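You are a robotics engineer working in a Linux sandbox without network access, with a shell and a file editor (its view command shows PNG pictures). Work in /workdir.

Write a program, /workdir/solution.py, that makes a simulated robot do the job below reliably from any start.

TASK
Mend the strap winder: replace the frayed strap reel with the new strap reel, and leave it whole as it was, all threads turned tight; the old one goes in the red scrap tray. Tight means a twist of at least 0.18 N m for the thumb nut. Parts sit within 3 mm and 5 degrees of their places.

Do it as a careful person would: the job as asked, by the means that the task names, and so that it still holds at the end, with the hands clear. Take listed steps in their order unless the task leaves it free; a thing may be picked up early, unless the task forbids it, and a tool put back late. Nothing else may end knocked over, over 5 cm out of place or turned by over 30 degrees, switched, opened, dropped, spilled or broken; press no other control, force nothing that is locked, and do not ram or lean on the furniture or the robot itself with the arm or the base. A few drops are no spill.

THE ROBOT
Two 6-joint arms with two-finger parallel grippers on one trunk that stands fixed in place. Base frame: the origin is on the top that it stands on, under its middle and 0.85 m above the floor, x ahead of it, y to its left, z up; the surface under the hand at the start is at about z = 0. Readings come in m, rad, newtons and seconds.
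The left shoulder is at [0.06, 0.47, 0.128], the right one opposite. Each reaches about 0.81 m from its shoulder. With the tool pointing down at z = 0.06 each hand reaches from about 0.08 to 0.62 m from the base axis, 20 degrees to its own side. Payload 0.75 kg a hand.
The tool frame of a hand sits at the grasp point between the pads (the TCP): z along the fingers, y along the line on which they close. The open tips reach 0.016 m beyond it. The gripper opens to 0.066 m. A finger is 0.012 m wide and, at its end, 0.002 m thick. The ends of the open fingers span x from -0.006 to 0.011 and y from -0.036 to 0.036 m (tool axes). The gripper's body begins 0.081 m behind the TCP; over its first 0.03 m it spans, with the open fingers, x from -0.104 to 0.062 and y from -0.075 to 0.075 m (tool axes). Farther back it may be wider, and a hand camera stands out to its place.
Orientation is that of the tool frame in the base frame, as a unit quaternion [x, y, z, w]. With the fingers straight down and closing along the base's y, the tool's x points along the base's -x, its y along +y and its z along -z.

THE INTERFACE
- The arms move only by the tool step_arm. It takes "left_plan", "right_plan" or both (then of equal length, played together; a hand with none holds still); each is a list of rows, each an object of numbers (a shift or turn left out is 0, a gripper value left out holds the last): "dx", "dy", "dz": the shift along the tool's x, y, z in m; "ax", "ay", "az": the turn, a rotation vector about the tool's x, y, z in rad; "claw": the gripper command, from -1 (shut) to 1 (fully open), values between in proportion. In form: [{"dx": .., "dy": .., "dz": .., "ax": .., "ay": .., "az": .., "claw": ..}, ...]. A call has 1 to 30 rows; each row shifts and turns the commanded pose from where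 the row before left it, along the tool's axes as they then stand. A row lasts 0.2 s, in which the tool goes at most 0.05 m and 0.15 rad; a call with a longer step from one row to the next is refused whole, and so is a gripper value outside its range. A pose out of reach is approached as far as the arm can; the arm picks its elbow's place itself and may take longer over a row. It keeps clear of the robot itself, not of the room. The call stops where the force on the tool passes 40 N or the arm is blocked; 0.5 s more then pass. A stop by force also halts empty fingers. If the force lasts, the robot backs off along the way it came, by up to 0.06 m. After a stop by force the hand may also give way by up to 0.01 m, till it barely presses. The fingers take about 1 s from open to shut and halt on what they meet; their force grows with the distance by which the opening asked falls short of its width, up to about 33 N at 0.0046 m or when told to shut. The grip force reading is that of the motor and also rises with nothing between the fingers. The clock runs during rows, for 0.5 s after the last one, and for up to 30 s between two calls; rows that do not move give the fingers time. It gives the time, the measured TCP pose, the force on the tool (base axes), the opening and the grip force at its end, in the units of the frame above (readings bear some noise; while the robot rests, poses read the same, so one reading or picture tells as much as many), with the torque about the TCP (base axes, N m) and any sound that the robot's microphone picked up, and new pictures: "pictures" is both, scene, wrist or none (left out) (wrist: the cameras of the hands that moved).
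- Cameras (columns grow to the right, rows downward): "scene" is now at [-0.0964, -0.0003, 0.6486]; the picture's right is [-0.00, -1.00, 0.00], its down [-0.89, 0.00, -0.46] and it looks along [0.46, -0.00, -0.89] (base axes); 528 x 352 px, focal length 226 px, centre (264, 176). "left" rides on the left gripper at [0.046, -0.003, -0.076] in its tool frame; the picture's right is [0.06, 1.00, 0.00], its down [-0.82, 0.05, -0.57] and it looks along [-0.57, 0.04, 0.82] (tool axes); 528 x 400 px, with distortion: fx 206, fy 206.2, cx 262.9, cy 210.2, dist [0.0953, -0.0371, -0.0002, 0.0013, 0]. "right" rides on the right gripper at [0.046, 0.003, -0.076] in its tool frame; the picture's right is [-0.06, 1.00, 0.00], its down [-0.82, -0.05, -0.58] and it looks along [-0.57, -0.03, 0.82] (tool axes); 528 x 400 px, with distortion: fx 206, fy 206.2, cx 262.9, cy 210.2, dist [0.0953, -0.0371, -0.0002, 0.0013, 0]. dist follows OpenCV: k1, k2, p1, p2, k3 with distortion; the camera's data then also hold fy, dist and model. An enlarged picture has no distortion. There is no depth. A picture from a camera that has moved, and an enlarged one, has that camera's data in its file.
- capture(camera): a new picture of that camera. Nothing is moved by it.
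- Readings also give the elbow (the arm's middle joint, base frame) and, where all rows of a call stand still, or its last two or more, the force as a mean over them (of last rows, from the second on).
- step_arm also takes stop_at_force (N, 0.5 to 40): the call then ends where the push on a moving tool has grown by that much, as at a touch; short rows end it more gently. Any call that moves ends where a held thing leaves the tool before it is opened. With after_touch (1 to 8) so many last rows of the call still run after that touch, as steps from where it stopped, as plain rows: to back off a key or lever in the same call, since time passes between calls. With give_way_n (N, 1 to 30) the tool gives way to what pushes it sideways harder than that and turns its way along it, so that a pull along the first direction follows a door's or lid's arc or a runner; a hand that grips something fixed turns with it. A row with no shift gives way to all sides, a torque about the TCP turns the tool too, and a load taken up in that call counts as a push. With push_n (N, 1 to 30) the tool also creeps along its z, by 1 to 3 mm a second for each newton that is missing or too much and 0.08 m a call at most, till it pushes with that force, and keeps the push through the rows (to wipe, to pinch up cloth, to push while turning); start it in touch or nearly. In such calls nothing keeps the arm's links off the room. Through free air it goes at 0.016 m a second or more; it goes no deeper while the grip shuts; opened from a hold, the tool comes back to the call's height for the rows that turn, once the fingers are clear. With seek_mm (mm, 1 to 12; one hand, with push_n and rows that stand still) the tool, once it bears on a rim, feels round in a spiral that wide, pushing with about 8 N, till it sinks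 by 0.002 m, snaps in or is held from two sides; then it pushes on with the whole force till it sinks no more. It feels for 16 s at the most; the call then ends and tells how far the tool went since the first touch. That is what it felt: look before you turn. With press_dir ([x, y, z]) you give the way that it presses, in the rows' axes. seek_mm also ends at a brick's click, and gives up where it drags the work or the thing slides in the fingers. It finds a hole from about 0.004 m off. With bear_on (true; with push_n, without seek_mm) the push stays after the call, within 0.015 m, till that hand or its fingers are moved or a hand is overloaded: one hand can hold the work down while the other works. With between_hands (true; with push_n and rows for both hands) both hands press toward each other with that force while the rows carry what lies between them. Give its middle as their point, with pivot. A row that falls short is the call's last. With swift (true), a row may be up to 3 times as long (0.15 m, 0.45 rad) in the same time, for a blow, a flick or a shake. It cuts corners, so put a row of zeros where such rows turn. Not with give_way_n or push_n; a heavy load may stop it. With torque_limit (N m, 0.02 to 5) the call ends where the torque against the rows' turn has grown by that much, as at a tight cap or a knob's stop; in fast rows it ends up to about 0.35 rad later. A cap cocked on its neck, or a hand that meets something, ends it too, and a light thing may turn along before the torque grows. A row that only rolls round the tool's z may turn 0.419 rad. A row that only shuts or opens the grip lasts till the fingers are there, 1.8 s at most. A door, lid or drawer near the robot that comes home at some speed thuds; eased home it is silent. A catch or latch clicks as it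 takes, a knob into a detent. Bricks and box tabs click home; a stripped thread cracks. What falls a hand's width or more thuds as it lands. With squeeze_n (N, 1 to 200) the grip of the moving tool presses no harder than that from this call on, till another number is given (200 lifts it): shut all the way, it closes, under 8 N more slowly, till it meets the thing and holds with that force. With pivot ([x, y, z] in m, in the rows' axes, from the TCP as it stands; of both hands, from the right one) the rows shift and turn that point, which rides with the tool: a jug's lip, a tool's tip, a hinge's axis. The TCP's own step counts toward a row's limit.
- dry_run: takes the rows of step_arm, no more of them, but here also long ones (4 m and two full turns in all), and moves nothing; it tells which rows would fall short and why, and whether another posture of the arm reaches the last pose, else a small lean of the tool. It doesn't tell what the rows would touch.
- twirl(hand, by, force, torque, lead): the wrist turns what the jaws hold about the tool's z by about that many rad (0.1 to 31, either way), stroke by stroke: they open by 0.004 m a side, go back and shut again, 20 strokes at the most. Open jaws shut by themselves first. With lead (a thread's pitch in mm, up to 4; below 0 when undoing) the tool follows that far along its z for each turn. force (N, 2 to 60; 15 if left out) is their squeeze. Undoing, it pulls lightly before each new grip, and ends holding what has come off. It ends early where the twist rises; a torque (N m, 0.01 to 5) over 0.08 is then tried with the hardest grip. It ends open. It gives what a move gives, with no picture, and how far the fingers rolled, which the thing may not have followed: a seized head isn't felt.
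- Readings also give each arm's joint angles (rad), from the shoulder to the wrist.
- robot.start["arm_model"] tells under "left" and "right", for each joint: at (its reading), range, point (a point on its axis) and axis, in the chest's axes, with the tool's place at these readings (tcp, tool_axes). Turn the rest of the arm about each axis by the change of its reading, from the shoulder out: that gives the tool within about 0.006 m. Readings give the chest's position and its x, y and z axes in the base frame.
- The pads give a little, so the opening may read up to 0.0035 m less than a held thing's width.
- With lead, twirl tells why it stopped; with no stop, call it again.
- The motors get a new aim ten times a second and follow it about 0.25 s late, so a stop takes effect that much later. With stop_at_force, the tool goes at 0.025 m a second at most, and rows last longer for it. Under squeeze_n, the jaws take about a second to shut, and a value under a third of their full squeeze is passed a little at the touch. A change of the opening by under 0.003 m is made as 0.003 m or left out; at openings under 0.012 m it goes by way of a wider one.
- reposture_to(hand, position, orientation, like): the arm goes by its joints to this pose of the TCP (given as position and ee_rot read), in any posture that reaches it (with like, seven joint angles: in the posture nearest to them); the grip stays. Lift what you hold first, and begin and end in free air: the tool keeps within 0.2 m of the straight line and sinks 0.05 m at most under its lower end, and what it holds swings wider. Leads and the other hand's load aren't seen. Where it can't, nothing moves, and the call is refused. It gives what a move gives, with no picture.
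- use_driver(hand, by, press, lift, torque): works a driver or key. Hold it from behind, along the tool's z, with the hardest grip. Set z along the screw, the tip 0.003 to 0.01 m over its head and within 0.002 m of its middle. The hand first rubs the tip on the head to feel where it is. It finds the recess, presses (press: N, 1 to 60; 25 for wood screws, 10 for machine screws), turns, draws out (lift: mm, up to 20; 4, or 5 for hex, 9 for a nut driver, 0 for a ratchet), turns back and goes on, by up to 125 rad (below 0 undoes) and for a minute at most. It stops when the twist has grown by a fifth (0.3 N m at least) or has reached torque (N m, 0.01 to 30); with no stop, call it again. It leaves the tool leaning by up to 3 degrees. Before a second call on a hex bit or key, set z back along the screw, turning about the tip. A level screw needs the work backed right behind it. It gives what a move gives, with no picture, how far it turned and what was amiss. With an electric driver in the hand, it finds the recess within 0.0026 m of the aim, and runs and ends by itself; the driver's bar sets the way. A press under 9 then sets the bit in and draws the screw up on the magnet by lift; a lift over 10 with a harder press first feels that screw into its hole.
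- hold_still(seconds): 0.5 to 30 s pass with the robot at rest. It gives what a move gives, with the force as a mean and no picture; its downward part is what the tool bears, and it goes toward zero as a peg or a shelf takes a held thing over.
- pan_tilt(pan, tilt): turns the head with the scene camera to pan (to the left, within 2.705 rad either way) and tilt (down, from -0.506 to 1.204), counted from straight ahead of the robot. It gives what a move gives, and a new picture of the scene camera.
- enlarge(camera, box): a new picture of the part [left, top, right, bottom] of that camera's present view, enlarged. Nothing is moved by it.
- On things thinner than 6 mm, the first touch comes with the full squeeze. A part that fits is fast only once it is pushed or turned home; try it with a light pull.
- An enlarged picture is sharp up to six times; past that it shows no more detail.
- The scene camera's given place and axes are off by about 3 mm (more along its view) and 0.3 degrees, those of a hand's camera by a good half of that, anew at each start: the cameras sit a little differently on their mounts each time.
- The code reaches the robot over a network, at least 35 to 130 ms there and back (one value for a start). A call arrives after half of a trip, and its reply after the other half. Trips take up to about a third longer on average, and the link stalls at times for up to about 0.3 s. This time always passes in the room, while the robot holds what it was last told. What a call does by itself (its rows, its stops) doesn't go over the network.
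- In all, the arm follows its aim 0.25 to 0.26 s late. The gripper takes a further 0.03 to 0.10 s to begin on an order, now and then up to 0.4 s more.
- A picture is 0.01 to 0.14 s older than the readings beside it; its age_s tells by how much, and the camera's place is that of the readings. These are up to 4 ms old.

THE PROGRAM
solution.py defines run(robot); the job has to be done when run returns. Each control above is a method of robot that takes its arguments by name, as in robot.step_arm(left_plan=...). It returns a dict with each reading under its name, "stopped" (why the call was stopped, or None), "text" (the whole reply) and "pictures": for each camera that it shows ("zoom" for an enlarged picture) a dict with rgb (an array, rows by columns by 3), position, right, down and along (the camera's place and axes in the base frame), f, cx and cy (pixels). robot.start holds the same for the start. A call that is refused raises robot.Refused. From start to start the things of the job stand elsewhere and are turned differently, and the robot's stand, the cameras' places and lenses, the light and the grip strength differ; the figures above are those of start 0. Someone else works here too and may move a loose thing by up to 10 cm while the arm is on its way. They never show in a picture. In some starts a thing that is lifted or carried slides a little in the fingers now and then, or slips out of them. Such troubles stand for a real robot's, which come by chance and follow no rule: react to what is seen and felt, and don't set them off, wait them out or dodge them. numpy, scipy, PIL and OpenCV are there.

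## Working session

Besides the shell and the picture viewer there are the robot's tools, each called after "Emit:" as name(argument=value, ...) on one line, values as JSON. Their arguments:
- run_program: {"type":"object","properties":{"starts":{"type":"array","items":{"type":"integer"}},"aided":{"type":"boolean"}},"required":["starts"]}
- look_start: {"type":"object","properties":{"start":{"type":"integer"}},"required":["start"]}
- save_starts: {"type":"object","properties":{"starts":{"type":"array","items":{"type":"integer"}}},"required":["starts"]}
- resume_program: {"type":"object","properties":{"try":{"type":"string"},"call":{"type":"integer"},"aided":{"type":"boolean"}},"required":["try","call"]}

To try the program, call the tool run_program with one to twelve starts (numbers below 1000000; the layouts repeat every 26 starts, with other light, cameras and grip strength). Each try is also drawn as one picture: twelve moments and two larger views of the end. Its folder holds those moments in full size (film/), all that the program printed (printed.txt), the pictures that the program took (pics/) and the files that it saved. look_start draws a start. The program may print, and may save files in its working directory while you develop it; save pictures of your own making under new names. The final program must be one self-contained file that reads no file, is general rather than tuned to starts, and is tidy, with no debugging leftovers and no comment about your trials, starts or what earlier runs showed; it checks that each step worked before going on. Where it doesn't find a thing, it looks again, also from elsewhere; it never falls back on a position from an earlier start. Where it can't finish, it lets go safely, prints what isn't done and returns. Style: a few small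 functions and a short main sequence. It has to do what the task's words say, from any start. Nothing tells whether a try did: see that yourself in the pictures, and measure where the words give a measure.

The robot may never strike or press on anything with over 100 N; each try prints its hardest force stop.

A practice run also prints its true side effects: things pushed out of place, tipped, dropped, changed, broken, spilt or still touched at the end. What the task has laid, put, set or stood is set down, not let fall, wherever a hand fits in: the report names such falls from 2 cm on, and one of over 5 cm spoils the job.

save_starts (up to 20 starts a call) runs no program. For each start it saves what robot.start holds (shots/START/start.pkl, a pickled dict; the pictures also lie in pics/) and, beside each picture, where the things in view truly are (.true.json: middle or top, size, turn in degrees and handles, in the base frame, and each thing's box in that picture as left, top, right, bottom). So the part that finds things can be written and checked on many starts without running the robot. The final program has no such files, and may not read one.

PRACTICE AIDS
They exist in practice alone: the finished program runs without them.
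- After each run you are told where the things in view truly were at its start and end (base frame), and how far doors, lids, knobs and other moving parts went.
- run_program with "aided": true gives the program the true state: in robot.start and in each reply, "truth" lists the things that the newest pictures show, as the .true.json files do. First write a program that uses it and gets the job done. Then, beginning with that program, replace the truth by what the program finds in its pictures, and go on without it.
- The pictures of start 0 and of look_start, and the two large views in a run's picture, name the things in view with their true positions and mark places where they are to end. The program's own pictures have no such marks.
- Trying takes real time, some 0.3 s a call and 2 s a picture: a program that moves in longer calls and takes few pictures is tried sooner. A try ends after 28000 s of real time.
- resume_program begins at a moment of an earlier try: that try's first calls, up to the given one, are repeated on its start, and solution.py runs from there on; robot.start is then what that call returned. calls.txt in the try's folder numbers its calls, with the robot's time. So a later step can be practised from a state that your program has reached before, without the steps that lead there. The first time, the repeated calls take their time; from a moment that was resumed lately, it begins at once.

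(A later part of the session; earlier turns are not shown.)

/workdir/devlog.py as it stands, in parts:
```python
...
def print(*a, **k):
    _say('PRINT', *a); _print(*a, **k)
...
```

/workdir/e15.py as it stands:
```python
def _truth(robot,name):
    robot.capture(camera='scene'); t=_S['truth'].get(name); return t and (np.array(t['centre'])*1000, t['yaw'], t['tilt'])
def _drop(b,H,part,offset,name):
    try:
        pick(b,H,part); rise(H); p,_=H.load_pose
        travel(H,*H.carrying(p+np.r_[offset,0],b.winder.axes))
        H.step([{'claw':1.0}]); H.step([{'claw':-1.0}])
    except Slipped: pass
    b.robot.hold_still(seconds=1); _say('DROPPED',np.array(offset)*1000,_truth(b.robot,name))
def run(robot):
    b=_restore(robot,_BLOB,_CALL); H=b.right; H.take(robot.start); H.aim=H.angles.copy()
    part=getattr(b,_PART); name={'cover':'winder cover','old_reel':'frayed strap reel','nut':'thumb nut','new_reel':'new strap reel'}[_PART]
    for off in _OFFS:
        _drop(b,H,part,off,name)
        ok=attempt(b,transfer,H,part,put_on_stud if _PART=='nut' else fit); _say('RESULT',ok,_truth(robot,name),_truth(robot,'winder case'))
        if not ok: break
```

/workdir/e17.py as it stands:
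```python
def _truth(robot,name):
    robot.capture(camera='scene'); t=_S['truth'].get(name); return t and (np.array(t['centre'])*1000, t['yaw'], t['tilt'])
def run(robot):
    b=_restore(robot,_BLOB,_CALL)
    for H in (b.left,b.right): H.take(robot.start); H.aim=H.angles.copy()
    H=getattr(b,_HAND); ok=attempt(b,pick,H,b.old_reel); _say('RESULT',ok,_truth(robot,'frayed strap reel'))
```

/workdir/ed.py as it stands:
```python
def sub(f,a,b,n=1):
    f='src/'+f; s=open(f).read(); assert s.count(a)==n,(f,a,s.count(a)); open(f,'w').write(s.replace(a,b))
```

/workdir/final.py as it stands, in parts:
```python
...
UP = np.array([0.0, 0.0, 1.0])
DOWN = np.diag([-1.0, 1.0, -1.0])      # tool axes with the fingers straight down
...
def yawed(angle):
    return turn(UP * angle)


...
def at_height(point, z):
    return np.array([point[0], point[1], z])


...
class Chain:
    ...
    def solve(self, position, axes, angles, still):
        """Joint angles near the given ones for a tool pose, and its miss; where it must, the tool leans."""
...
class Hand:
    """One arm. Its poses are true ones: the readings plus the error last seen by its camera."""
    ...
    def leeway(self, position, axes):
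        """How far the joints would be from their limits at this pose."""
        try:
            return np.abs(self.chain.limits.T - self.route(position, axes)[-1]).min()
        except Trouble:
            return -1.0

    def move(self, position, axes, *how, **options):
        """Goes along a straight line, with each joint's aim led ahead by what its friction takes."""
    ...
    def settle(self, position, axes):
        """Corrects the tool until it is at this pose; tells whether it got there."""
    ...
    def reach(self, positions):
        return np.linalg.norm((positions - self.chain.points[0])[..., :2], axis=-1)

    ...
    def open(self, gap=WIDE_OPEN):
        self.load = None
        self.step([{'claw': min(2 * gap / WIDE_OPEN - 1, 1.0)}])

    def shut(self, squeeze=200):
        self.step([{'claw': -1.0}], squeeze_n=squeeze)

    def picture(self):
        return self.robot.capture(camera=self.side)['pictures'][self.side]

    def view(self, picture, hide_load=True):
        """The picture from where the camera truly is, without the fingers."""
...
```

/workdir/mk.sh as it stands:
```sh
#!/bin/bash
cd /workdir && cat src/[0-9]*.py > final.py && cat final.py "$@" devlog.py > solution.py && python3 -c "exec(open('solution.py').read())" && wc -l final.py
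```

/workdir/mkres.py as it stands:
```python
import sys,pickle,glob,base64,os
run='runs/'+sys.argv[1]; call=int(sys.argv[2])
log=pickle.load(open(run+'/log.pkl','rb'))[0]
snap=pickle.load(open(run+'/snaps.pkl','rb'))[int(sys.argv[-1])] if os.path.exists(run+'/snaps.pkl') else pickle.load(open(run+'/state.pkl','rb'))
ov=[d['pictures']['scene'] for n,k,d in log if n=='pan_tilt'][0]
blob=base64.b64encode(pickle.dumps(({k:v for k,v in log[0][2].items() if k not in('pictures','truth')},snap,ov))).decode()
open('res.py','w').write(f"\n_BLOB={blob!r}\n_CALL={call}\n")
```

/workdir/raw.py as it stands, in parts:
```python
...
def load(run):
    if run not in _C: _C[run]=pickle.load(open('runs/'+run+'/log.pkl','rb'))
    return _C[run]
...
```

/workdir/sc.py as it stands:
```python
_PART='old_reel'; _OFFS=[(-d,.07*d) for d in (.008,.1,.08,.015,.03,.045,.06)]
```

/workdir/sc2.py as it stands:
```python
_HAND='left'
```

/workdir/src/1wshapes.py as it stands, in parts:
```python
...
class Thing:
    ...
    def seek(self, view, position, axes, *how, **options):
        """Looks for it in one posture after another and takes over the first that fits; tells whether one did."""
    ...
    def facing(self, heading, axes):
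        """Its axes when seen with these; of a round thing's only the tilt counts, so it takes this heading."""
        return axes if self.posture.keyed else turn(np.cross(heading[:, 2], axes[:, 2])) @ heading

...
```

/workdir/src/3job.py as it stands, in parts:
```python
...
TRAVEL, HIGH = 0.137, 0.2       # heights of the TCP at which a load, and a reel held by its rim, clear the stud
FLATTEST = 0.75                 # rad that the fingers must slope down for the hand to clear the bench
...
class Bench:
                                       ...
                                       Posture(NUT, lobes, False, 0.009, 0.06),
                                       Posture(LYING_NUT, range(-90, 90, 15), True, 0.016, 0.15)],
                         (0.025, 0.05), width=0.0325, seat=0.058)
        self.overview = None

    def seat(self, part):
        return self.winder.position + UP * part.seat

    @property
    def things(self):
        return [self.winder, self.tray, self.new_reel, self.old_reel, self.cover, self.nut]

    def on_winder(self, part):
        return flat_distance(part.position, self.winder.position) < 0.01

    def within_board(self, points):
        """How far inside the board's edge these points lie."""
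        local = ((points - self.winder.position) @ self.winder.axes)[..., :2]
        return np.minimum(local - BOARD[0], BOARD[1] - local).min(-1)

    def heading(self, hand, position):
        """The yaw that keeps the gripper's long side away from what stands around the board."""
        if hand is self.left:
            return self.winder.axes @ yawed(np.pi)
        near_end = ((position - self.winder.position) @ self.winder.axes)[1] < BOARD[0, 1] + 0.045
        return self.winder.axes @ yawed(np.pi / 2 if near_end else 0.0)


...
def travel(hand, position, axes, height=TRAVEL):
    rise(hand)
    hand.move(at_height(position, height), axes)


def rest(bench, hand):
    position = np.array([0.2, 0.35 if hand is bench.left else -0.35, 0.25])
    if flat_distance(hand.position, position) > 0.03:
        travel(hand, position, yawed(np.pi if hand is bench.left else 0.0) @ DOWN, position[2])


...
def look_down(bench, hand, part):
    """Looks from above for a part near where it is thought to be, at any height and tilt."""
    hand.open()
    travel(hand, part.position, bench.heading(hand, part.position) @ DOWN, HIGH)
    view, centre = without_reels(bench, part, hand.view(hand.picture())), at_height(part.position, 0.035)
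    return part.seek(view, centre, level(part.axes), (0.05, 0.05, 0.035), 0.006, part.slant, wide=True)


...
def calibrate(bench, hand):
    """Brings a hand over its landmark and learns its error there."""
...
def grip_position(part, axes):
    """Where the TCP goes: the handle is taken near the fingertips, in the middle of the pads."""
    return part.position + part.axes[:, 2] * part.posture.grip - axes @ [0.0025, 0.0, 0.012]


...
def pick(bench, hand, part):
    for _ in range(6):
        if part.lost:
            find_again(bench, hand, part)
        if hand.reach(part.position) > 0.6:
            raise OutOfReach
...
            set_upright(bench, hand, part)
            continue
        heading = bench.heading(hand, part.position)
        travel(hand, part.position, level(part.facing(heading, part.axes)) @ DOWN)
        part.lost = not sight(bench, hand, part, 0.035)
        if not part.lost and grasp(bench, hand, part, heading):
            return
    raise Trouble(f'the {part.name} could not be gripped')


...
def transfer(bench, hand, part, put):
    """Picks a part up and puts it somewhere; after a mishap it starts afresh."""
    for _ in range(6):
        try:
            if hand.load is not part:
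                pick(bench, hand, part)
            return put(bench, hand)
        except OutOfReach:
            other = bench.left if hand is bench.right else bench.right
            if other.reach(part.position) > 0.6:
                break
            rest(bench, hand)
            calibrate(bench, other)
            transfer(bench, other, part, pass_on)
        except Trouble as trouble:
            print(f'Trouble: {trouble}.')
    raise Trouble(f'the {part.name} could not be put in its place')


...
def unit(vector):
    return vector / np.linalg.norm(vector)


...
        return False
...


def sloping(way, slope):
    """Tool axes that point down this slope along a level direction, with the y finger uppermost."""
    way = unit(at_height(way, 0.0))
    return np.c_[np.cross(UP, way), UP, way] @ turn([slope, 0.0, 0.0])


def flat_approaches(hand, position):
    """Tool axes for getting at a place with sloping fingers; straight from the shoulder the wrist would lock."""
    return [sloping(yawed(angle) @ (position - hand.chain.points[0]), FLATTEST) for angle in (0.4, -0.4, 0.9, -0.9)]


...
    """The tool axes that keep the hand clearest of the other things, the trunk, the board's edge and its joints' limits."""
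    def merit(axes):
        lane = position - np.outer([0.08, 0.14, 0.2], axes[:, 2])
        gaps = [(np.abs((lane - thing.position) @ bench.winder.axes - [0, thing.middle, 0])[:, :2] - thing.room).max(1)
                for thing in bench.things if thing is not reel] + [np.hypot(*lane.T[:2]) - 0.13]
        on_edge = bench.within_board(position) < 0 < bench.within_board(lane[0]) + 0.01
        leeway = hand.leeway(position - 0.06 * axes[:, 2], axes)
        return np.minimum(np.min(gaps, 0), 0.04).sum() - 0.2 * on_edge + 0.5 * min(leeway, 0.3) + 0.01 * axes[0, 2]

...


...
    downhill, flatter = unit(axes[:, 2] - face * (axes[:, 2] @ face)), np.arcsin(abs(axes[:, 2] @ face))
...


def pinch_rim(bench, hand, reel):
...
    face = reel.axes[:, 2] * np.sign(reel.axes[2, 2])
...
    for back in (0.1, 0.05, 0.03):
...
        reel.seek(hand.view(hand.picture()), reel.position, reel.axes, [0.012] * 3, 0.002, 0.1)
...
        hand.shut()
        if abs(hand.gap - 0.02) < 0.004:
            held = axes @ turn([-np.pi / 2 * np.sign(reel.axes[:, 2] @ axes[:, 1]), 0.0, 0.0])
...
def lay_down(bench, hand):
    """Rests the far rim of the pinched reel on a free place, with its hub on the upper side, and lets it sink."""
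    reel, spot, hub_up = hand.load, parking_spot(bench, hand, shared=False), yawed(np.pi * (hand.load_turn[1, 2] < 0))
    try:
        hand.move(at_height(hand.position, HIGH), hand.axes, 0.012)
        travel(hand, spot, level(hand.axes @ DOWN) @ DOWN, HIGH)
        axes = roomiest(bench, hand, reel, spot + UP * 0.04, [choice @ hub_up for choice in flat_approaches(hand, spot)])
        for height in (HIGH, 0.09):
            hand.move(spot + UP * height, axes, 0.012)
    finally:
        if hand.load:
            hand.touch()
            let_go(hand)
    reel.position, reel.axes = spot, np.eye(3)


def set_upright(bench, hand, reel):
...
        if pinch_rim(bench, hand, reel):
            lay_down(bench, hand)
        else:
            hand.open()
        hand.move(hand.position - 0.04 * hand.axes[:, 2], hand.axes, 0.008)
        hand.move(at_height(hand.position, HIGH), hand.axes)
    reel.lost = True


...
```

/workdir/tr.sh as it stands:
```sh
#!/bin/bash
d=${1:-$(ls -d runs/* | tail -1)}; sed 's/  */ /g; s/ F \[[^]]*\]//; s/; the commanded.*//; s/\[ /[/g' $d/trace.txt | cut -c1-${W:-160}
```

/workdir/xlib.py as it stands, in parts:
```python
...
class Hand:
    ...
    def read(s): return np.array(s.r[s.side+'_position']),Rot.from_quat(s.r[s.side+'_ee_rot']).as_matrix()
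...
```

```bash
cd /workdir && cat > t37.py <<'EOF'
from ed import sub
sub('1wshapes.py', """    @property
    def tumbled(self):
        return isinstance(self.posture, Rolling) and self.axes[2, 2] < 0.68

""", "")
sub('3job.py', """        if part.tumbled:
            set_upright""", """        if has_tumbled(bench, hand, part):
            set_upright""")
sub('3job.py', """def sloping(way, slope):""", '''def has_tumbled(bench, hand, part):
    """Whether this is a reel that lies too aslant for the hand to come down along its hub."""
    upright, axes = part.axes[2, 2], part.facing(bench.heading(hand, part.position), part.axes) @ DOWN
    if not isinstance(part.posture, Rolling) or upright > 0.95:
        return False
    return upright < 0.68 or hand.leeway(grip_position(part, axes), axes) < 0


def sloping(way, slope):''')
sub('3job.py', """    if look_down(bench, hand, reel) and reel.tumbled:""", """    if look_down(bench, hand, reel) and has_tumbled(bench, hand, reel):""")
sub('3job.py', """    return max(choices, key=merit)
""", """    return choices[np.argmax([merit(axes) for axes in choices] - np.asarray(costs))]
""")
sub('3job.py', "def roomiest(bench, hand, reel, position, choices):", "def roomiest(bench, hand, reel, position, choices, costs=0.0):")
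sub('3job.py', '''def rim_position(reel, axes):
    """Where the TCP goes to have a finger on either side of the rim, and how much flatter than they the reel lies."""
    face = reel.axes[:, 2] * np.sign(reel.axes[2, 2])
    downhill, flatter = unit(axes[:, 2] - face * (axes[:, 2] @ face)), np.arcsin(abs(axes[:, 2] @ face))
    rim = reel.position + 0.012 * reel.axes[:, 2] - 0.045 * downhill
    return rim + axes @ [0.0, 0.026 * flatter * np.sign(axes[:, 1] @ face), 0.003], flatter


def pinch_rim(bench, hand, reel):
    """Takes the reel by its faces; one that lies on its hub is first tipped up by the lower finger."""
    face = reel.axes[:, 2] * np.sign(reel.axes[2, 2])
    choices = flat_approaches(hand, reel.position) if face[2] > 0.96 else [sloping(face, max(np.arccos(face[2]), FLATTEST))]
    axes = roomiest(bench, hand, reel, reel.position, choices + [choice @ yawed(np.pi) for choice in choices])
    position, flatter = rim_position(reel, axes)
    hand.open(0.046 + 0.02 * flatter)
    for back in (0.1, 0.05, 0.03):
        hand.move(position - back * axes[:, 2], axes, 0.012)
        if reel.seek(hand.view(hand.picture()), reel.position, reel.axes, [0.012] * 3, 0.002, 0.1):
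            position = rim_position(reel, axes)[0]
    if hand.settle(position, axes):
        hand.move(position + flatter * (0.02 * unit(at_height(axes[:, 2], 0.0)) + 0.045 * UP), axes, 0.005)
        hand.shut()
''', '''def rim_positions(reel, face, axes):
    """Where the TCP goes to have a finger on either side of the rim, and then to tip the reel into line with them."""
    downhill, flatter = unit(axes[:, 2] - face * (axes[:, 2] @ face)), np.arcsin(abs(axes[:, 2] @ face))
    upper = axes[:, 1] * np.sign(axes[:, 1] @ face)
    rim = reel.position + 0.012 * reel.axes[:, 2] - 0.045 * downhill + 0.026 * flatter * upper + 0.003 * axes[:, 2]
    return rim, rim + 0.049 * flatter * unit(face + upper)


def pinch_rim(bench, hand, reel):
    """Takes the reel by its faces; one that lies flatter than the fingers is first tipped up by the lower one."""
    face = reel.axes[:, 2] * np.sign(reel.axes[2, 2])
    slopes = np.clip(np.arccos(face[2]) + np.linspace(0, FLATTEST, 4), FLATTEST, np.pi / 2)
    choices = flat_approaches(hand, reel.position) if face[2] > 0.96 else [sloping(face, slope) for slope in slopes]
    choices += [choice @ yawed(np.pi) for choice in choices]
    axes = roomiest(bench, hand, reel, reel.position, choices, [-0.1 * choice[:, 2] @ face for choice in choices])
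    hand.open(0.046 - 0.02 * axes[:, 2] @ face)
    for back in (0.1, 0.05, 0.03):
        hand.move(rim_positions(reel, face, axes)[0] - back * axes[:, 2], axes, 0.012)
        reel.seek(hand.view(hand.picture()), reel.position, reel.axes, [0.012] * 3, 0.002, 0.1)
    around, in_line = rim_positions(reel, face, axes)
    if hand.settle(around, axes):
        hand.move(in_line, axes, 0.005)
        hand.shut()
''')
EOF
python3 t37.py && ./mk.sh && grep -n "^ *3[67][0-9] " runs/036_start29/trace.txt | cut -c1-150 | tail -12; python3 -c "
import pickle; s=pickle.load(open('/workdir/runs/036_start29/snaps.pkl','rb')); print(sorted(s))"
```

```text
1281 final.py
329: 367  625.5   see sight OLD_REEL q0.87 s0.86 at [364.2 -11.6  13.1] d [ 0.   0.  -0.2] rot [-0.1 -0.   0. ]  
330: 368  627.6   mv r [366.7 -11.5  53.1] err [ 0.4 -0.6 -2.2] [-0.1  0.2 -0. ] F [1.2 1.3 1.3] gap 0.0513
331: 369  628.9   shut 0.0294 23.9 Mz 0.05 at [367.4 -11.4  50.4]
332: 370  631.3 mv r [367.4 -11.4 137. ] err [-0.5 -0.9 -5.1] [-0.2  0.3 -0.1] F [-4.5 -7.4 -3.6] gap 0.0292
333: 371  632.8 mv r [306.8  -8.4 137. ] err [ 0.3  0.7 -4.9] [-0.3  0.1  0.2] F [ 3.7  7.1 -0.3] gap 0.0292
334: 375  637.3 DROPPED [-60.    4.2] None
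335: 375  637.3 pick  right frayed reel
336: 375  637.3   find_again  right frayed reel
337: 377  640.5     mv r [304.   -7.9 200. ] err [ 0.  -1.2  7.3] [ 0.4 -0.3  0.1] F [-2.6 -5.6 -1.9] gap 0.0659
338: 378  640.5     see look_down OLD_REEL q0.68 s1.00 at [300.6  -9.   38. ] d [-3.4 -1.1  3. ] rot [ -1.6 -47.5   0.2]  
339: 378  640.5     see look_down OLD_REEL q0.87 s1.00 at [302.2  -8.3  41. ] d [-1.8 -0.4 -4. ] rot [ 18.1 126.4   8.8]  
340: 378  640.5   set_upright  right frayed reel
[0, 97, 108, 126, 140, 150, 169, 183, 193, 211, 225, 236, 255, 271, 282, 303, 318, 328, 329, 339, 361, 375, 382, 386, 390, 394, 398, 404]
```

```bash
cd /workdir && sed -n '372,378p' runs/036_start29/calls.txt | cut -c1-120; cat > mkres2.py <<'EOF'
import sys,pickle,base64
# mkres2.py <whole run> <resumed run> <call> [snapshot call]
log=pickle.load(open('runs/'+sys.argv[1]+'/log.pkl','rb'))[0]
snap=pickle.load(open('runs/'+sys.argv[2]+'/snaps.pkl','rb'))[int(sys.argv[-1])]
ov=[d['pictures']['scene'] for n,k,d in log if n=='pan_tilt'][0]
blob=base64.b64encode(pickle.dumps(({k:v for k,v in log[0][2].items() if k not in('pictures','truth')},snap,ov))).decode()
open('res.py','w').write(f"\n_BLOB={blob!r}\n_CALL={int(sys.argv[3])}\n")
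EOF
python3 mkres2.py 024_start29 036_start29 375 && echo "_HAND='right'" > sc2.py && ./mk.sh res.py sc2.py e17.py
```

```text
372 634.0 s step_arm
373 635.6 s step_arm
374 637.3 s hold_still
375 637.4 s capture
376 639.1 s step_arm
377 640.5 s step_arm
378 640.6 s capture
1281 final.py
```

Emit:
resume_program(try="036_start29", call=375)

```text
start 29: the program ran to its end; ended at 773 s after 22 calls; force stops 1, the hardest at 45 N; side effects: winder case was pushed out of place; winder reel old is still touched; picture: runs/037_start29/film.png
truly, at the start (base frame, m): new strap reel middle [0.333, -0.198, 0.027], turned -43.0 degrees; winder cover middle [0.363, -0.03, 0.056], turned -90.0 degrees; thumb nut middle [0.363, -0.011, 0.076], turned -90.0 degrees; red scrap tray top [0.395, 0.17, 0.013], turned -90.0 degrees; stain spray trigger middle [0.503, 0.153, 0.183], turned to -0.0 degrees (shut 0.0, open 18.0); scrap tray middle [0.395, 0.17, 0.02], turned -90.0 degrees; winder case middle [0.363, -0.03, 0.045], turned -90.0 degrees; winder board middle [0.333, -0.03, 0.012], turned -90.0 degrees; stain spray middle [0.535, 0.158, 0.118], turned -170.0 degrees; rechargeable battery middle [0.498, -0.16, 0.025], turned -90.0 degrees; rechargeable battery middle [0.498, -0.22, 0.025], turned -90.0 degrees; rechargeable battery middle [0.51, -0.13, 0.025], turned -90.0 degrees; rechargeable battery middle [0.51, -0.19, 0.025], turned -90.0 degrees; grater drum middle [0.38, -0.43, 0.135], turned to 0.0 degrees (shut 0.0, open 360.0); soap flaker crank middle [0.293, -0.43, 0.098], turned to 0.0 degrees (shut 0.0, open 360.0); sprayer pump handle middle [0.63, 0.02, 0.241], slid to 0.0 (shut 0.0, open 0.09)
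truly, at the end (base frame, m): new strap reel middle [0.333, -0.198, 0.027], turned -43.0 degrees; winder cover middle [0.132, -0.14, 0.011], turned -89.0 degrees; thumb nut middle [0.268, -0.243, 0.018], turned 18.0 degrees; frayed strap reel middle [0.285, 0.007, 0.043], turned -117.0 degrees; red scrap tray top [0.395, 0.17, 0.013], turned -90.0 degrees; winder case middle [0.282, -0.012, 0.056], turned -90.0 degrees; winder board middle [0.333, -0.03, 0.012], turned -90.0 degrees; scrap tray middle [0.395, 0.17, 0.02], turned -90.0 degrees; rechargeable battery middle [0.51, -0.13, 0.025], turned -90.0 degrees; rechargeable battery middle [0.498, -0.16, 0.025], turned -90.0 degrees; stain spray trigger middle [0.503, 0.153, 0.183], turned to -0.0 degrees (shut 0.0, open 18.0); rechargeable battery middle [0.51, -0.19, 0.025], turned -90.0 degrees; stain spray middle [0.535, 0.158, 0.118], turned -170.0 degrees; rechargeable battery middle [0.498, -0.22, 0.025], turned -90.0 degrees; scrubbing brush middle [0.27, 0.57, 0.019], turned -70.0 degrees; strap winder leaflet middle [0.474, 0.478, 0.133], turned -90.0 degrees
truly, parts that move: stain spray trigger turns from 0 (shut) to 18 (open) degrees: -0 at the start, -0 to -0 on the way, -0 at the end; grater drum turns from 0 (shut) to 360 (open) degrees: 0 at the start, 0 to 0 on the way, 0 at the end; soap flaker crank turns from 0 (shut) to 360 (open) degrees: 0 at the start, 0 to 0 on the way, 0 at the end; sprayer pump handle slides from 0 (shut) to 90 (open) mm: 0 at the start, 0 to 0 on the way, 0 at the end; sprayer trigger button slides from 0 (shut) to 4 (open) mm: -0 at the start, -0 to -0 on the way, -0 at the end; flake drawer slides from 0 (shut) to 80 (open) mm: 0 at the start, 0 to 0 on the way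, 0 at the end
```

```bash
cd /workdir && ./tr.sh | cut -c1-200 | head -70
```

```text
 0 646.6 pick right frayed reel
 0 646.6 find_again right frayed reel
 377 649.7 mv r [302.9 -10.5 137. ] err [-1.3 -1.7 0.4] [0.1 0.2 -0. ] gap 0.0659
 378 651.2 mv r [304. -7.9 200. ] err [-0.1 -1.2 10.8] [0.9 -0.6 -0.3] gap 0.0659
 379 651.2 see look_down OLD_REEL q0.74 s1.00 at [285.1 8. 27.9] d [-18.9 15.9 -7.1] rot [10.6 9.6 0.3] 
 379 651.2 see look_down OLD_REEL q0.77 s1.00 at [290.7 7.3 29. ] d [-13.3 15.3 -16. ] rot [-110.8 115. -13.6] 
 379 651.2 find right frayed reel 
 380 651.2 see find OLD_REEL q0.73 s1.00 at [297.1 5.5 24.5] d [-6.8 13.5 -10.5] rot [-2.5 -22.4 -0.4] 
 380 651.2 see find OLD_REEL q0.80 s1.00 at [297.5 6.3 40.8] d [-6.5 14.2 -4.2] rot [0.2 0.1 -2.2] 
 381 699.5 mv r [200. -350. 250.] err [-1.1 -0.6 1.3] [1.4 -0.6 0.1] gap 0.0659
 382 699.5 see find OLD_REEL q0.75 s1.00 at [297.5 5.6 24.2] d [-6.5 13.5 -10.8] rot [-2.4 -22.8 -0.4] 
 382 699.5 see find OLD_REEL q0.84 s1.00 at [287.9 5.2 45. ] d [-16.1 13.1 -0. ] rot [7.3 -30.4 -1.4] 
 382 699.5 set_upright right frayed reel
 384 734.3 mv r [287.9 5.2 200. ] err [0.2 -0. -8.2] [-1. 0.4 -0.2] gap 0.0659
 385 734.3 see look_down OLD_REEL q0.70 s1.00 at [285.2 6.8 29.5] d [-2.7 1.7 -5.5] rot [4.3 9.8 -0.3] 
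 385 734.3 see look_down OLD_REEL q0.77 s1.00 at [280.3 6.1 51.9] d [-7.7 0.9 6.9] rot [3.2 -27.3 -7.5] 
 385 734.3 find_again right frayed reel
 387 750.7 mv r [287.9 5.2 200. ] err [-0.3 0.1 -4.7] [-0.8 0.5 0.4] gap 0.0659
 388 750.7 see look_down OLD_REEL q0.75 s1.00 at [290.3 7. 32.7] d [2.4 1.8 -2.3] rot [0.6 -15. 0.3] 
 388 750.7 see look_down OLD_REEL q0.80 s1.00 at [286.3 7.3 52.6] d [-1.6 2.1 7.6] rot [-4.8 1.6 3.8] 
 389 765.9 mv r [290.3 7. 137. ] err [1.2 2.3 2.1] [0.2 -0.1 -0.2] gap 0.0659
 390 765.9 see sight OLD_REEL q0.82 s1.00 at [289.9 6. 25.7] d [-0.4 -1. -6.9] rot [-1.1 2.5 -0.3] 
 392 769.0 mv r [278.6 6.5 88.7] err [0.4 -0. -1.7] [0.3 -0.3 0.2] gap 0.0529
 393 769.0 see sight OLD_REEL q0.81 s0.88 at [289.9 5.4 24.8] d [0.1 -0.6 -0.9] rot [-0.1 -0.3 -0. ] 
 394 770.9 mv r [283.5 5.8 64.4] err [-0.7 0.3 5.1] [0.5 -0.2 -0.2] gap 0.0529
 395 772.0 mv r [283.5 5.8 64.4] err [0.4 -0.4 -0.7] [-0.1 -0.2 0.1] gap 0.0529
 396 773.2 shut 0.0302 23.5 Mz -0.02 at [283.7 5. 62.7]
 397 773.2 RESULT True None
```

```bash
cd /workdir && head -3 runs/037_start29/calls.txt; sed -n '368,380p' runs/037_start29/calls.txt; grep -n "STOP" runs/036_start29/trace.txt; diff <(cut -d' ' -f1-4 runs/036_start29/calls.txt | head -376) <(cut -d' ' -f1-4 runs/037_start29/calls.txt | head -376) | head -20
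```

```text
1 0.1 s capture
2 7.0 s step_arm
3 7.1 s capture
368 635.2 s step_arm
369 636.8 s step_arm
370 639.3 s step_arm
371 640.7 s step_arm
372 643.2 s step_arm
373 644.9 s step_arm
374 646.5 s hold_still
375 646.6 s capture
376 648.3 s step_arm
377 649.7 s step_arm
378 651.2 s step_arm
379 651.3 s capture
380 665.6 s enlarge
280: 329  563.6       STOP stopped in row 7 (right hand): the held thing left the tool; the commanded pose is now the measured one
135,376c135,376
< 135 270.9 s step_arm
< 136 272.8 s step_arm
< 137 274.0 s step_arm
< 138 275.7 s step_arm
< 139 277.3 s hold_still
< 140 277.4 s capture
< 141 279.5 s step_arm
< 142 280.9 s step_arm
< 143 281.1 s capture
< 144 283.1 s step_arm
< 145 283.3 s capture
< 146 284.5 s step_arm
< 147 286.2 s step_arm
< 148 286.3 s capture
< 149 288.3 s step_arm
< 150 289.6 s step_arm
< 151 291.8 s step_arm
< 152 293.6 s step_arm
< 153 293.8 s capture
```

View /workdir/runs/037_start29/film.png

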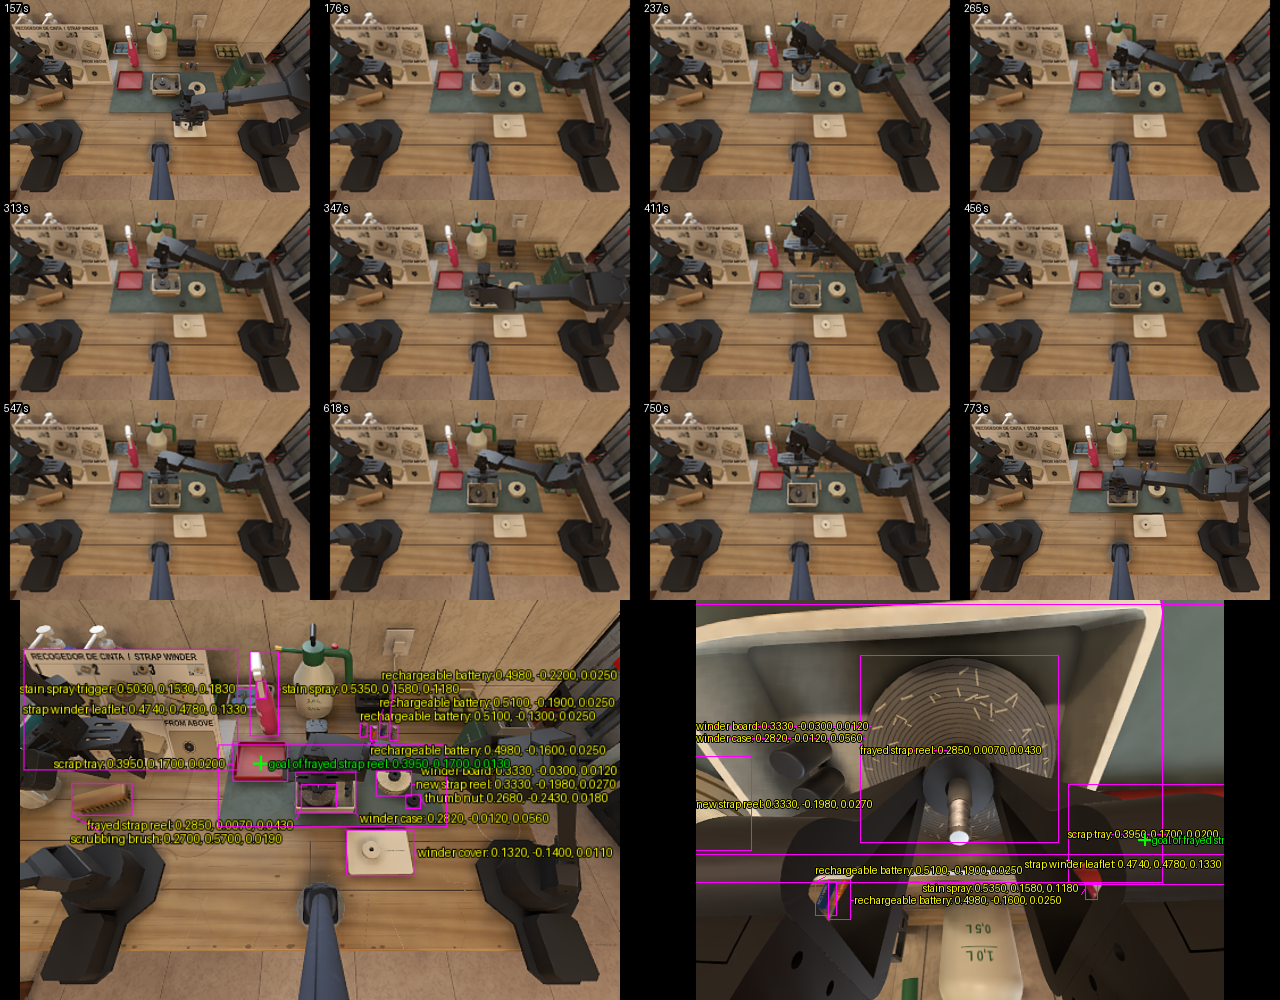

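```bash
cd /workdir && python3 mkres.py 024_start29 84 && echo "_PART='old_reel'; _OFFS=[(-.06,.004),(-.063,.0),(-.057,0.),(-.01,.062),(0,-.1),(.012,0),(0,.02)]" > sc.py && sed -i "s/t=_S\['truth'\].get(name); return/t=_S['truth'].get(name); return/" e15.py && ./mk.sh res.py sc.py e15.py
```

```text
1281 final.py
```

Emit:
resume_program(try="024_start29", call=84)

```text
start 29: the program ran to its end; ended at 535 s after 225 calls; force stops 0; side effects: none; picture: runs/038_start29/film.png
truly, at the start (base frame, m): new strap reel middle [0.333, -0.198, 0.027], turned -43.0 degrees; winder cover middle [0.363, -0.03, 0.056], turned -90.0 degrees; thumb nut middle [0.363, -0.011, 0.076], turned -90.0 degrees; red scrap tray top [0.395, 0.17, 0.013], turned -90.0 degrees; stain spray trigger middle [0.503, 0.153, 0.183], turned to -0.0 degrees (shut 0.0, open 18.0); scrap tray middle [0.395, 0.17, 0.02], turned -90.0 degrees; winder case middle [0.363, -0.03, 0.045], turned -90.0 degrees; winder board middle [0.333, -0.03, 0.012], turned -90.0 degrees; stain spray middle [0.535, 0.158, 0.118], turned -170.0 degrees; rechargeable battery middle [0.498, -0.16, 0.025], turned -90.0 degrees; rechargeable battery middle [0.498, -0.22, 0.025], turned -90.0 degrees; rechargeable battery middle [0.51, -0.13, 0.025], turned -90.0 degrees; rechargeable battery middle [0.51, -0.19, 0.025], turned -90.0 degrees; grater drum middle [0.38, -0.43, 0.135], turned to 0.0 degrees (shut 0.0, open 360.0); soap flaker crank middle [0.293, -0.43, 0.098], turned to 0.0 degrees (shut 0.0, open 360.0); sprayer pump handle middle [0.63, 0.02, 0.241], slid to 0.0 (shut 0.0, open 0.09)
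truly, at the end (base frame, m): new strap reel middle [0.333, -0.198, 0.027], turned -43.0 degrees; winder cover middle [0.132, -0.14, 0.011], turned -89.0 degrees; thumb nut middle [0.246, -0.116, 0.018], turned 39.0 degrees; frayed strap reel middle [0.355, 0.065, 0.054], turned 116.0 degrees; red scrap tray top [0.395, 0.17, 0.013], turned -90.0 degrees; winder case middle [0.363, -0.031, 0.045], turned -90.0 degrees; winder board middle [0.333, -0.03, 0.012], turned -90.0 degrees; scrap tray middle [0.395, 0.17, 0.02], turned -90.0 degrees; stain spray trigger middle [0.503, 0.153, 0.183], turned to -0.0 degrees (shut 0.0, open 18.0); stain spray middle [0.535, 0.158, 0.118], turned -170.0 degrees; rechargeable battery middle [0.51, -0.13, 0.025], turned -90.0 degrees; rechargeable battery middle [0.498, -0.16, 0.025], turned -90.0 degrees; pressure sprayer middle [0.63, 0.013, 0.105], turned 90.0 degrees; sprayer pump handle middle [0.63, 0.02, 0.241], slid to 0.0 (shut 0.0, open 0.09); rechargeable battery middle [0.51, -0.19, 0.025], turned -90.0 degrees; rechargeable battery middle [0.498, -0.22, 0.025], turned -90.0 degrees
truly, parts that move: stain spray trigger turns from 0 (shut) to 18 (open) degrees: -0 at the start, -0 to -0 on the way, -0 at the end; grater drum turns from 0 (shut) to 360 (open) degrees: 0 at the start, 0 to 0 on the way, 0 at the end; soap flaker crank turns from 0 (shut) to 360 (open) degrees: 0 at the start, 0 to 0 on the way, 0 at the end; sprayer pump handle slides from 0 (shut) to 90 (open) mm: 0 at the start, 0 to 0 on the way, 0 at the end; first charger contact slides from 0 (shut) to 4 (open) mm: -0 at the start, -0 to -0 on the way, -0 at the end; sprayer trigger button slides from 0 (shut) to 4 (open) mm: -0 at the start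, -0 to -0 on the way, -0 at the end
Trouble: a place is out of reach.
Trouble: a place is out of reach.
Trouble: a place is out of reach.
Trouble: a place is out of reach.
Trouble: a place is out of reach.
Trouble: a place is out of reach.
Trouble: the frayed reel could not be put in its place.
```

```bash
cd /workdir && ./tr.sh | grep -E "DROPPED|RESULT|PRINT|STOP|set_upright|lay_down|Error|look_down|see find" | cut -c1-170 | head -90
```

```text
 97 177.8 DROPPED [-60. 4.] None
 100 181.5 see look_down OLD_REEL q0.50 s1.00 at [292.5 2.7 44.4] d [-9.3 12.7 9.4] rot [-4.1 -33.3 -0.7] FAIL
 100 181.5 see look_down OLD_REEL q0.91 s1.00 at [301. 5.3 41.1] d [-0.9 15.4 -3.9] rot [38.3 124.2 18.1] 
 100 181.5 set_upright right frayed reel
 103 197.7 see look_down OLD_REEL q0.55 s1.00 at [298.8 3.7 37.1] d [-2.2 -1.6 2.1] rot [-2.7 -44.2 -0.2] FAIL
 103 197.7 see look_down OLD_REEL q0.91 s1.00 at [301.2 5. 41.1] d [0.2 -0.3 -3.9] rot [48.3 121.4 22.8] 
 114 227.9 lay_down right
 125 250.3 see look_down OLD_REEL q1.00 s1.00 at [227.5 -1.6 8.4] d [-6.5 5.5 -26.6] rot [0.2 -0.2 -0. ] 
 148 281.4 RESULT True None None
 162 300.2 DROPPED [-63. 0.] None
 165 303.4 see look_down OLD_REEL q0.96 s1.00 at [299.3 -14.2 39.5] d [-0.3 -1.3 4.5] rot [-0.1 -47.6 0.6] 
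 165 303.4 set_upright right frayed reel
 168 306.1 see look_down OLD_REEL q0.92 s1.00 at [299.3 -14.2 39.7] d [-0.1 -0. 4.7] rot [-0. -47.5 0.6] 
 178 321.9 lay_down right
 189 344.7 see look_down OLD_REEL q0.97 s1.00 at [226.4 5. 8.1] d [-7.7 12.1 -26.9] rot [-0.2 -0.5 0. ] 
 216 379.6 RESULT True None None
 230 398.3 DROPPED [-57. 0.] None
 233 401.9 see look_down OLD_REEL q0.51 s1.00 at [293.4 -26.8 47.1] d [-11.7 -14.6 12.1] rot [-6.7 -36.1 -1.3] FAIL
 233 401.9 see look_down OLD_REEL q0.94 s1.00 at [301.8 -23.8 42. ] d [-3.3 -11.6 -3. ] rot [8.6 127.4 4.5] 
 233 401.9 set_upright right frayed reel
 236 417.6 see look_down OLD_REEL q0.70 s1.00 at [299.9 -23.5 40.9] d [-1.9 0.3 5.9] rot [-0.2 -47.5 0.5] 
 236 417.6 see look_down OLD_REEL q0.97 s1.00 at [301.6 -23.3 41.9] d [-0.2 0.5 -3.1] rot [8.6 127.7 4.7] 
 248 449.4 lay_down right
 259 471.9 see look_down OLD_REEL q1.00 s1.00 at [227.2 5.3 8. ] d [-6.8 12.4 -27. ] rot [-0.2 -0.9 0. ] 
 286 508.1 RESULT True None None
 300 527.8 DROPPED [-10. 62.] None
 302 530.8 PRINT Trouble: a place is out of reach.
 303 531.6 PRINT Trouble: a place is out of reach.
 304 532.5 PRINT Trouble: a place is out of reach.
 305 533.3 PRINT Trouble: a place is out of reach.
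 306 534.2 PRINT Trouble: a place is out of reach.
 307 535.0 PRINT Trouble: a place is out of reach.
 307 535.0 PRINT Trouble: the frayed reel could not be put in its place.
 309 535.0 RESULT False None None
```

```bash
cd /workdir && cat > t38.py <<'EOF'
import pickle, numpy as np
exec(open('final.py').read())
log=pickle.load(open('runs/029_start103/log.pkl','rb'))[0]
class R: start=log[0][2]
h=Hand(R,'right')
print(h.chain.limits)
for z in (0.03,0.05,0.137,0.2,0.25,0.3):
    out=[]
    for r in np.arange(0.1,0.7,0.01):
        p=at_height(h.chain.points[0]+r*np.array([.5,.866,0]),z)
        q,miss=h.chain.solve(p,DOWN,np.array([1.05,.3,1.,0,1.7,1.05]),np.zeros(6))
        q,miss=h.chain.solve(p,DOWN,q,np.zeros(6))
        out.append((r,miss))
    ok=[r for r,m in out if m<1e-4]; ok2=[r for r,m in out if m<0.006]
    print(z, round(min(ok),2),round(max(ok),2), round(min(ok2),2),round(max(ok2),2))
EOF
python3 t38.py
```

```text
[[-3.05433  3.05433]
 [-1.81514  1.22173]
 [ 0.26     3.10669]
 [-3.05433  3.05433]
 [-1.8326   2.19911]
 [-3.05433  3.05433]]
0.03 0.1 0.59 0.1 0.63
0.05 0.1 0.59 0.1 0.63
0.137 0.1 0.56 0.1 0.61
0.2 0.1 0.54 0.1 0.58
0.25 0.1 0.51 0.1 0.55
0.3 0.1 0.47 0.1 0.52
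```

```bash
cd /workdir && cat > t39.py <<'EOF'
from ed import sub
sub('3job.py', '''    def on_winder(self, part):''', '''    def other(self, hand):
        return self.left if hand is self.right else self.right

    def on_winder(self, part):''')
sub('3job.py', '''def rest(bench, hand):''', '''def high_over(hand, position):
    """The point high over a position, or as near to it as the arm reaches."""
    shoulder = hand.chain.points[0]
    return at_height(shoulder + (position - shoulder) * min(1.0, 0.53 / hand.reach(position)), HIGH)


def rest(bench, hand):''')
sub('3job.py', '''    travel(hand, part.position, bench.heading(hand, part.position) @ DOWN, HIGH)
''', '''    travel(hand, high_over(hand, part.position), bench.heading(hand, part.position) @ DOWN, HIGH)
''')
sub('3job.py', '''        if hand.reach(part.position) > 0.6:
            raise OutOfReach
        if has_tumbled(bench, hand, part):
''', '''        tumbled = has_tumbled(bench, hand, part)
        if hand.reach(part.position) > max(0.53 if tumbled else 0.59, bench.other(hand).reach(part.position)):
            raise OutOfReach
        if tumbled:
''')
sub('3job.py', '''            other = bench.left if hand is bench.right else bench.right
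            if other.reach(part.position) > 0.6:
                break
            rest(bench, hand)
            calibrate(bench, other)
            transfer(bench, other, part, pass_on)
''', '''            rest(bench, hand)
            calibrate(bench, bench.other(hand))
            transfer(bench, bench.other(hand), part, pass_on)
''')
sub('3job.py', '''        hand.move(at_height(hand.position, HIGH), hand.axes, 0.012)
        travel(hand, spot,''', '''        hand.move(high_over(hand, hand.position), hand.axes, 0.012)
        travel(hand, spot,''')
sub('3job.py', '''        hand.move(at_height(hand.position, HIGH), hand.axes)
    reel.lost''', '''        hand.move(high_over(hand, hand.position), hand.axes)
    reel.lost''')
EOF
python3 t39.py && echo "_PART='old_reel'; _OFFS=[(-.01,.062),(0,-.1),(.012,0),(0,.02),(0,-.02),(0,.05)]" > sc.py && ./mk.sh res.py sc.py e15.py
```

```text
1288 final.py
```

Emit:
resume_program(try="024_start29", call=84)

```text
start 29: the program ran to its end; ended at 627 s after 201 calls; force stops 0; side effects: winder reel old was dropped, not set down; picture: runs/039_start29/film.png
truly, at the start (base frame, m): new strap reel middle [0.333, -0.198, 0.027], turned -43.0 degrees; winder cover middle [0.363, -0.03, 0.056], turned -90.0 degrees; thumb nut middle [0.363, -0.011, 0.076], turned -90.0 degrees; red scrap tray top [0.395, 0.17, 0.013], turned -90.0 degrees; stain spray trigger middle [0.503, 0.153, 0.183], turned to -0.0 degrees (shut 0.0, open 18.0); scrap tray middle [0.395, 0.17, 0.02], turned -90.0 degrees; winder case middle [0.363, -0.03, 0.045], turned -90.0 degrees; winder board middle [0.333, -0.03, 0.012], turned -90.0 degrees; stain spray middle [0.535, 0.158, 0.118], turned -170.0 degrees; rechargeable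 battery middle [0.498, -0.16, 0.025], turned -90.0 degrees; rechargeable battery middle [0.498, -0.22, 0.025], turned -90.0 degrees; rechargeable battery middle [0.51, -0.13, 0.025], turned -90.0 degrees; rechargeable battery middle [0.51, -0.19, 0.025], turned -90.0 degrees; grater drum middle [0.38, -0.43, 0.135], turned to 0.0 degrees (shut 0.0, open 360.0); soap flaker crank middle [0.293, -0.43, 0.098], turned to 0.0 degrees (shut 0.0, open 360.0); sprayer pump handle middle [0.63, 0.02, 0.241], slid to 0.0 (shut 0.0, open 0.09)
truly, at the end (base frame, m): new strap reel middle [0.333, -0.199, 0.027], turned -43.0 degrees; winder cover middle [0.132, -0.14, 0.011], turned -89.0 degrees; thumb nut middle [0.246, -0.116, 0.018], turned 39.0 degrees; frayed strap reel middle [0.47, -0.016, 0.03], turned -87.0 degrees; red scrap tray top [0.395, 0.171, 0.013], turned -90.0 degrees; soap flaker crank middle [0.293, -0.43, 0.098], turned to 0.0 degrees (shut 0.0, open 360.0); grater drum middle [0.38, -0.43, 0.135], turned to 0.0 degrees (shut 0.0, open 360.0); flake drawer middle [0.371, -0.43, 0.027], slid to 0.0 (shut 0.0, open 0.08); scrubbing brush middle [0.27, 0.57, 0.019], turned -70.0 degrees; strap winder leaflet middle [0.474, 0.478, 0.133], turned -90.0 degrees; scrap tray middle [0.395, 0.171, 0.02], turned -90.0 degrees; stain spray trigger middle [0.503, 0.153, 0.183], turned to -0.0 degrees (shut 0.0, open 18.0); rechargeable battery middle [0.498, -0.22, 0.025], turned -90.0 degrees; rechargeable battery middle [0.51, -0.19, 0.025], turned -90.0 degrees; rechargeable battery middle [0.498, -0.16, 0.025], turned -90.0 degrees; winder case middle [0.362, -0.031, 0.045], turned -90.0 degrees
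truly, parts that move: stain spray trigger turns from 0 (shut) to 18 (open) degrees: -0 at the start, -0 to -0 on the way, -0 at the end; grater drum turns from 0 (shut) to 360 (open) degrees: 0 at the start, 0 to 0 on the way, 0 at the end; soap flaker crank turns from 0 (shut) to 360 (open) degrees: 0 at the start, 0 to 0 on the way, 0 at the end; sprayer pump handle slides from 0 (shut) to 90 (open) mm: 0 at the start, 0 to 0 on the way, 0 at the end; first charger contact slides from 0 (shut) to 4 (open) mm: -0 at the start, -0 to -0 on the way, -0 at the end; sprayer trigger button slides from 0 (shut) to 4 (open) mm: -0 at the start, -0 to -0 on the way, -0 at the end; charger lid turns from 0 (shut) to 100 (open) degrees: -0 at the start, -0 to -0 on the way, -0 at the end; flake drawer slides from 0 (shut) to 80 (open) mm: 0 at the start, 0 to 0 on the way, 0 at the end
Trouble: the frayed reel slipped out of the fingers.
Trouble: a place is out of reach.
Trouble: a place is out of reach.
Trouble: a place is out of reach.
Trouble: a place is out of reach.
Trouble: a place is out of reach.
Trouble: a place is out of reach.
Trouble: the frayed reel could not be put in its place.
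```

```bash
cd /workdir && ./tr.sh | grep -E "DROPPED|RESULT|PRINT|STOP|set_upright|lay_down|Error|look_down|see find" | cut -c1-170 | head -90
```

```text
 97 178.0 DROPPED [-10. 62.] None
 100 181.4 see look_down OLD_REEL q0.50 s0.96 at [329.6 22.3 76.3] d [-24.4 -30.6 41.3] rot [-0.2 -37.6 0.4] FAIL
 100 181.4 see look_down OLD_REEL q0.94 s0.82 at [353.5 50.9 44.2] d [-0.6 -2. -0.8] rot [130.7 0.3 0.3] 
 105 204.3 set_upright left frayed reel
 108 207.5 see look_down OLD_REEL q0.69 s1.00 at [355. 47.6 33. ] d [1.6 -3.3 -2. ] rot [-43.7 2.4 3.4] 
 108 207.5 see look_down OLD_REEL q0.94 s1.00 at [357.3 44.7 37.9] d [3.9 -6.2 -7.1] rot [127.2 -28.7 16.5] 
 119 240.3 lay_down left
 120 242.0 STOP stopped in row 6 (left hand): the held thing left the tool
 120 242.0 PRINT Trouble: the frayed reel slipped out of the fingers.
 123 250.3 see look_down OLD_REEL q0.46 s1.00 at [372.6 10.3 80.8] d [18. -54.6 45.8] rot [6.6 -31.9 -3.1] FAIL
 123 250.3 see look_down OLD_REEL q0.99 s1.00 at [344.8 64.6 51.5] d [-9.8 -0.3 6.5] rot [88.8 1.5 5.1] 
 123 250.3 set_upright left frayed reel
 126 266.6 see look_down OLD_REEL q0.44 s1.00 at [353.4 20.7 40.4] d [8.7 -43.9 5.4] rot [-7.1 -39.4 -1.4] FAIL
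 126 266.6 see look_down OLD_REEL q0.99 s1.00 at [345. 64.9 51.5] d [0.2 0.3 6.5] rot [89. 2.2 4.4] 
 136 291.2 lay_down left
 147 322.4 see look_down OLD_REEL q0.98 s1.00 at [247.5 -15.5 7.7] d [13.4 -28.4 -27.3] rot [-2.3 -1.3 0. ] 
 193 391.1 RESULT True None None
 207 410.6 DROPPED [0. -100.] None
 210 413.9 see look_down OLD_REEL q0.65 s0.89 at [372. -115.3 28.8] d [7.1 -2.3 -6.2] rot [42.4 9.7 -2.8] FAIL
 210 413.9 see look_down OLD_REEL q0.96 s0.96 at [372.9 -110.8 42.1] d [8. 2.3 -2.9] rot [-127.1 4.6 2.9] 
 210 413.9 set_upright right frayed reel
 213 429.2 see look_down OLD_REEL q0.68 s0.89 at [372.7 -115.9 28.5] d [-0.2 -5.1 -6.5] rot [41.5 6.2 -0.6] 
 213 429.2 see look_down OLD_REEL q0.89 s1.00 at [378.3 -111.5 31. ] d [5.4 -0.7 -14. ] rot [-125.3 7.2 -0.5] 
 223 459.6 lay_down right
 234 486.4 see look_down OLD_REEL q0.96 s1.00 at [220.5 0.9 8.5] d [-13.5 8. -26.5] rot [-0.4 -0.4 0. ] 
 263 525.1 RESULT True None None
 277 544.4 DROPPED [12. 0.] None
 280 547.6 see look_down OLD_REEL q0.52 s0.96 at [413.4 -15.2 81.1] d [34.3 0.3 46.1] rot [12. 27.4 0.1] FAIL
 280 547.6 see look_down OLD_REEL q0.71 s1.00 at [395.2 -42.6 52.1] d [16.1 -27.2 7.1] rot [1.2 -114.4 -0.3] 
 281 547.6 see find OLD_REEL q0.64 s1.00 at [468.7 -17.1 11.5] d [89.6 -1.7 -23.5] rot [0.1 17.1 1.4] FAIL
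 281 547.6 see find OLD_REEL q0.80 s1.00 at [315.1 -38.1 25.4] d [-64. -22.7 -19.6] rot [0.6 56.3 1.1] 
 283 596.3 see find OLD_REEL q0.79 s1.00 at [471.8 -17.3 7.8] d [92.7 -1.9 -27.2] rot [-0.1 16.4 0.1] 
 283 596.3 see find OLD_REEL q0.83 s1.00 at [255. -26. 65.2] d [-124.1 -10.5 20.2] rot [-15.6 -121.3 8.5] 
 283 596.3 PRINT Trouble: a place is out of reach.
 283 596.3 PRINT Trouble: a place is out of reach.
 283 596.3 PRINT Trouble: a place is out of reach.
 283 596.3 PRINT Trouble: a place is out of reach.
 283 596.3 PRINT Trouble: a place is out of reach.
 283 596.3 PRINT Trouble: a place is out of reach.
 283 596.3 PRINT Trouble: the frayed reel could not be put in its place.
 285 596.3 RESULT False None None
```

```bash
cd /workdir && ./mk.sh && cp -r src src_040 && cat res.sh
```

```text
1288 final.py
#!/bin/bash
for d in "$@"; do echo "== $d $(grep -c . $d/trace.txt) $(grep -h '^ *[0-9]* *[0-9.]* *-> [0-9][0-9][0-9]' $d/trace.txt | awk '{printf "%s ",$NF}')"; grep -h "PRINT\|STOP\|TEXT\|FAIL\|Error\|find_again \|tip_over" $d/trace.txt | grep -v "torque grew\|OVERTURNED_NUT\|is mended" | sed 's/  */ /g; s/; the commanded.*//' | cut -c1-${W:-150} | head -${N:-8}; done
```

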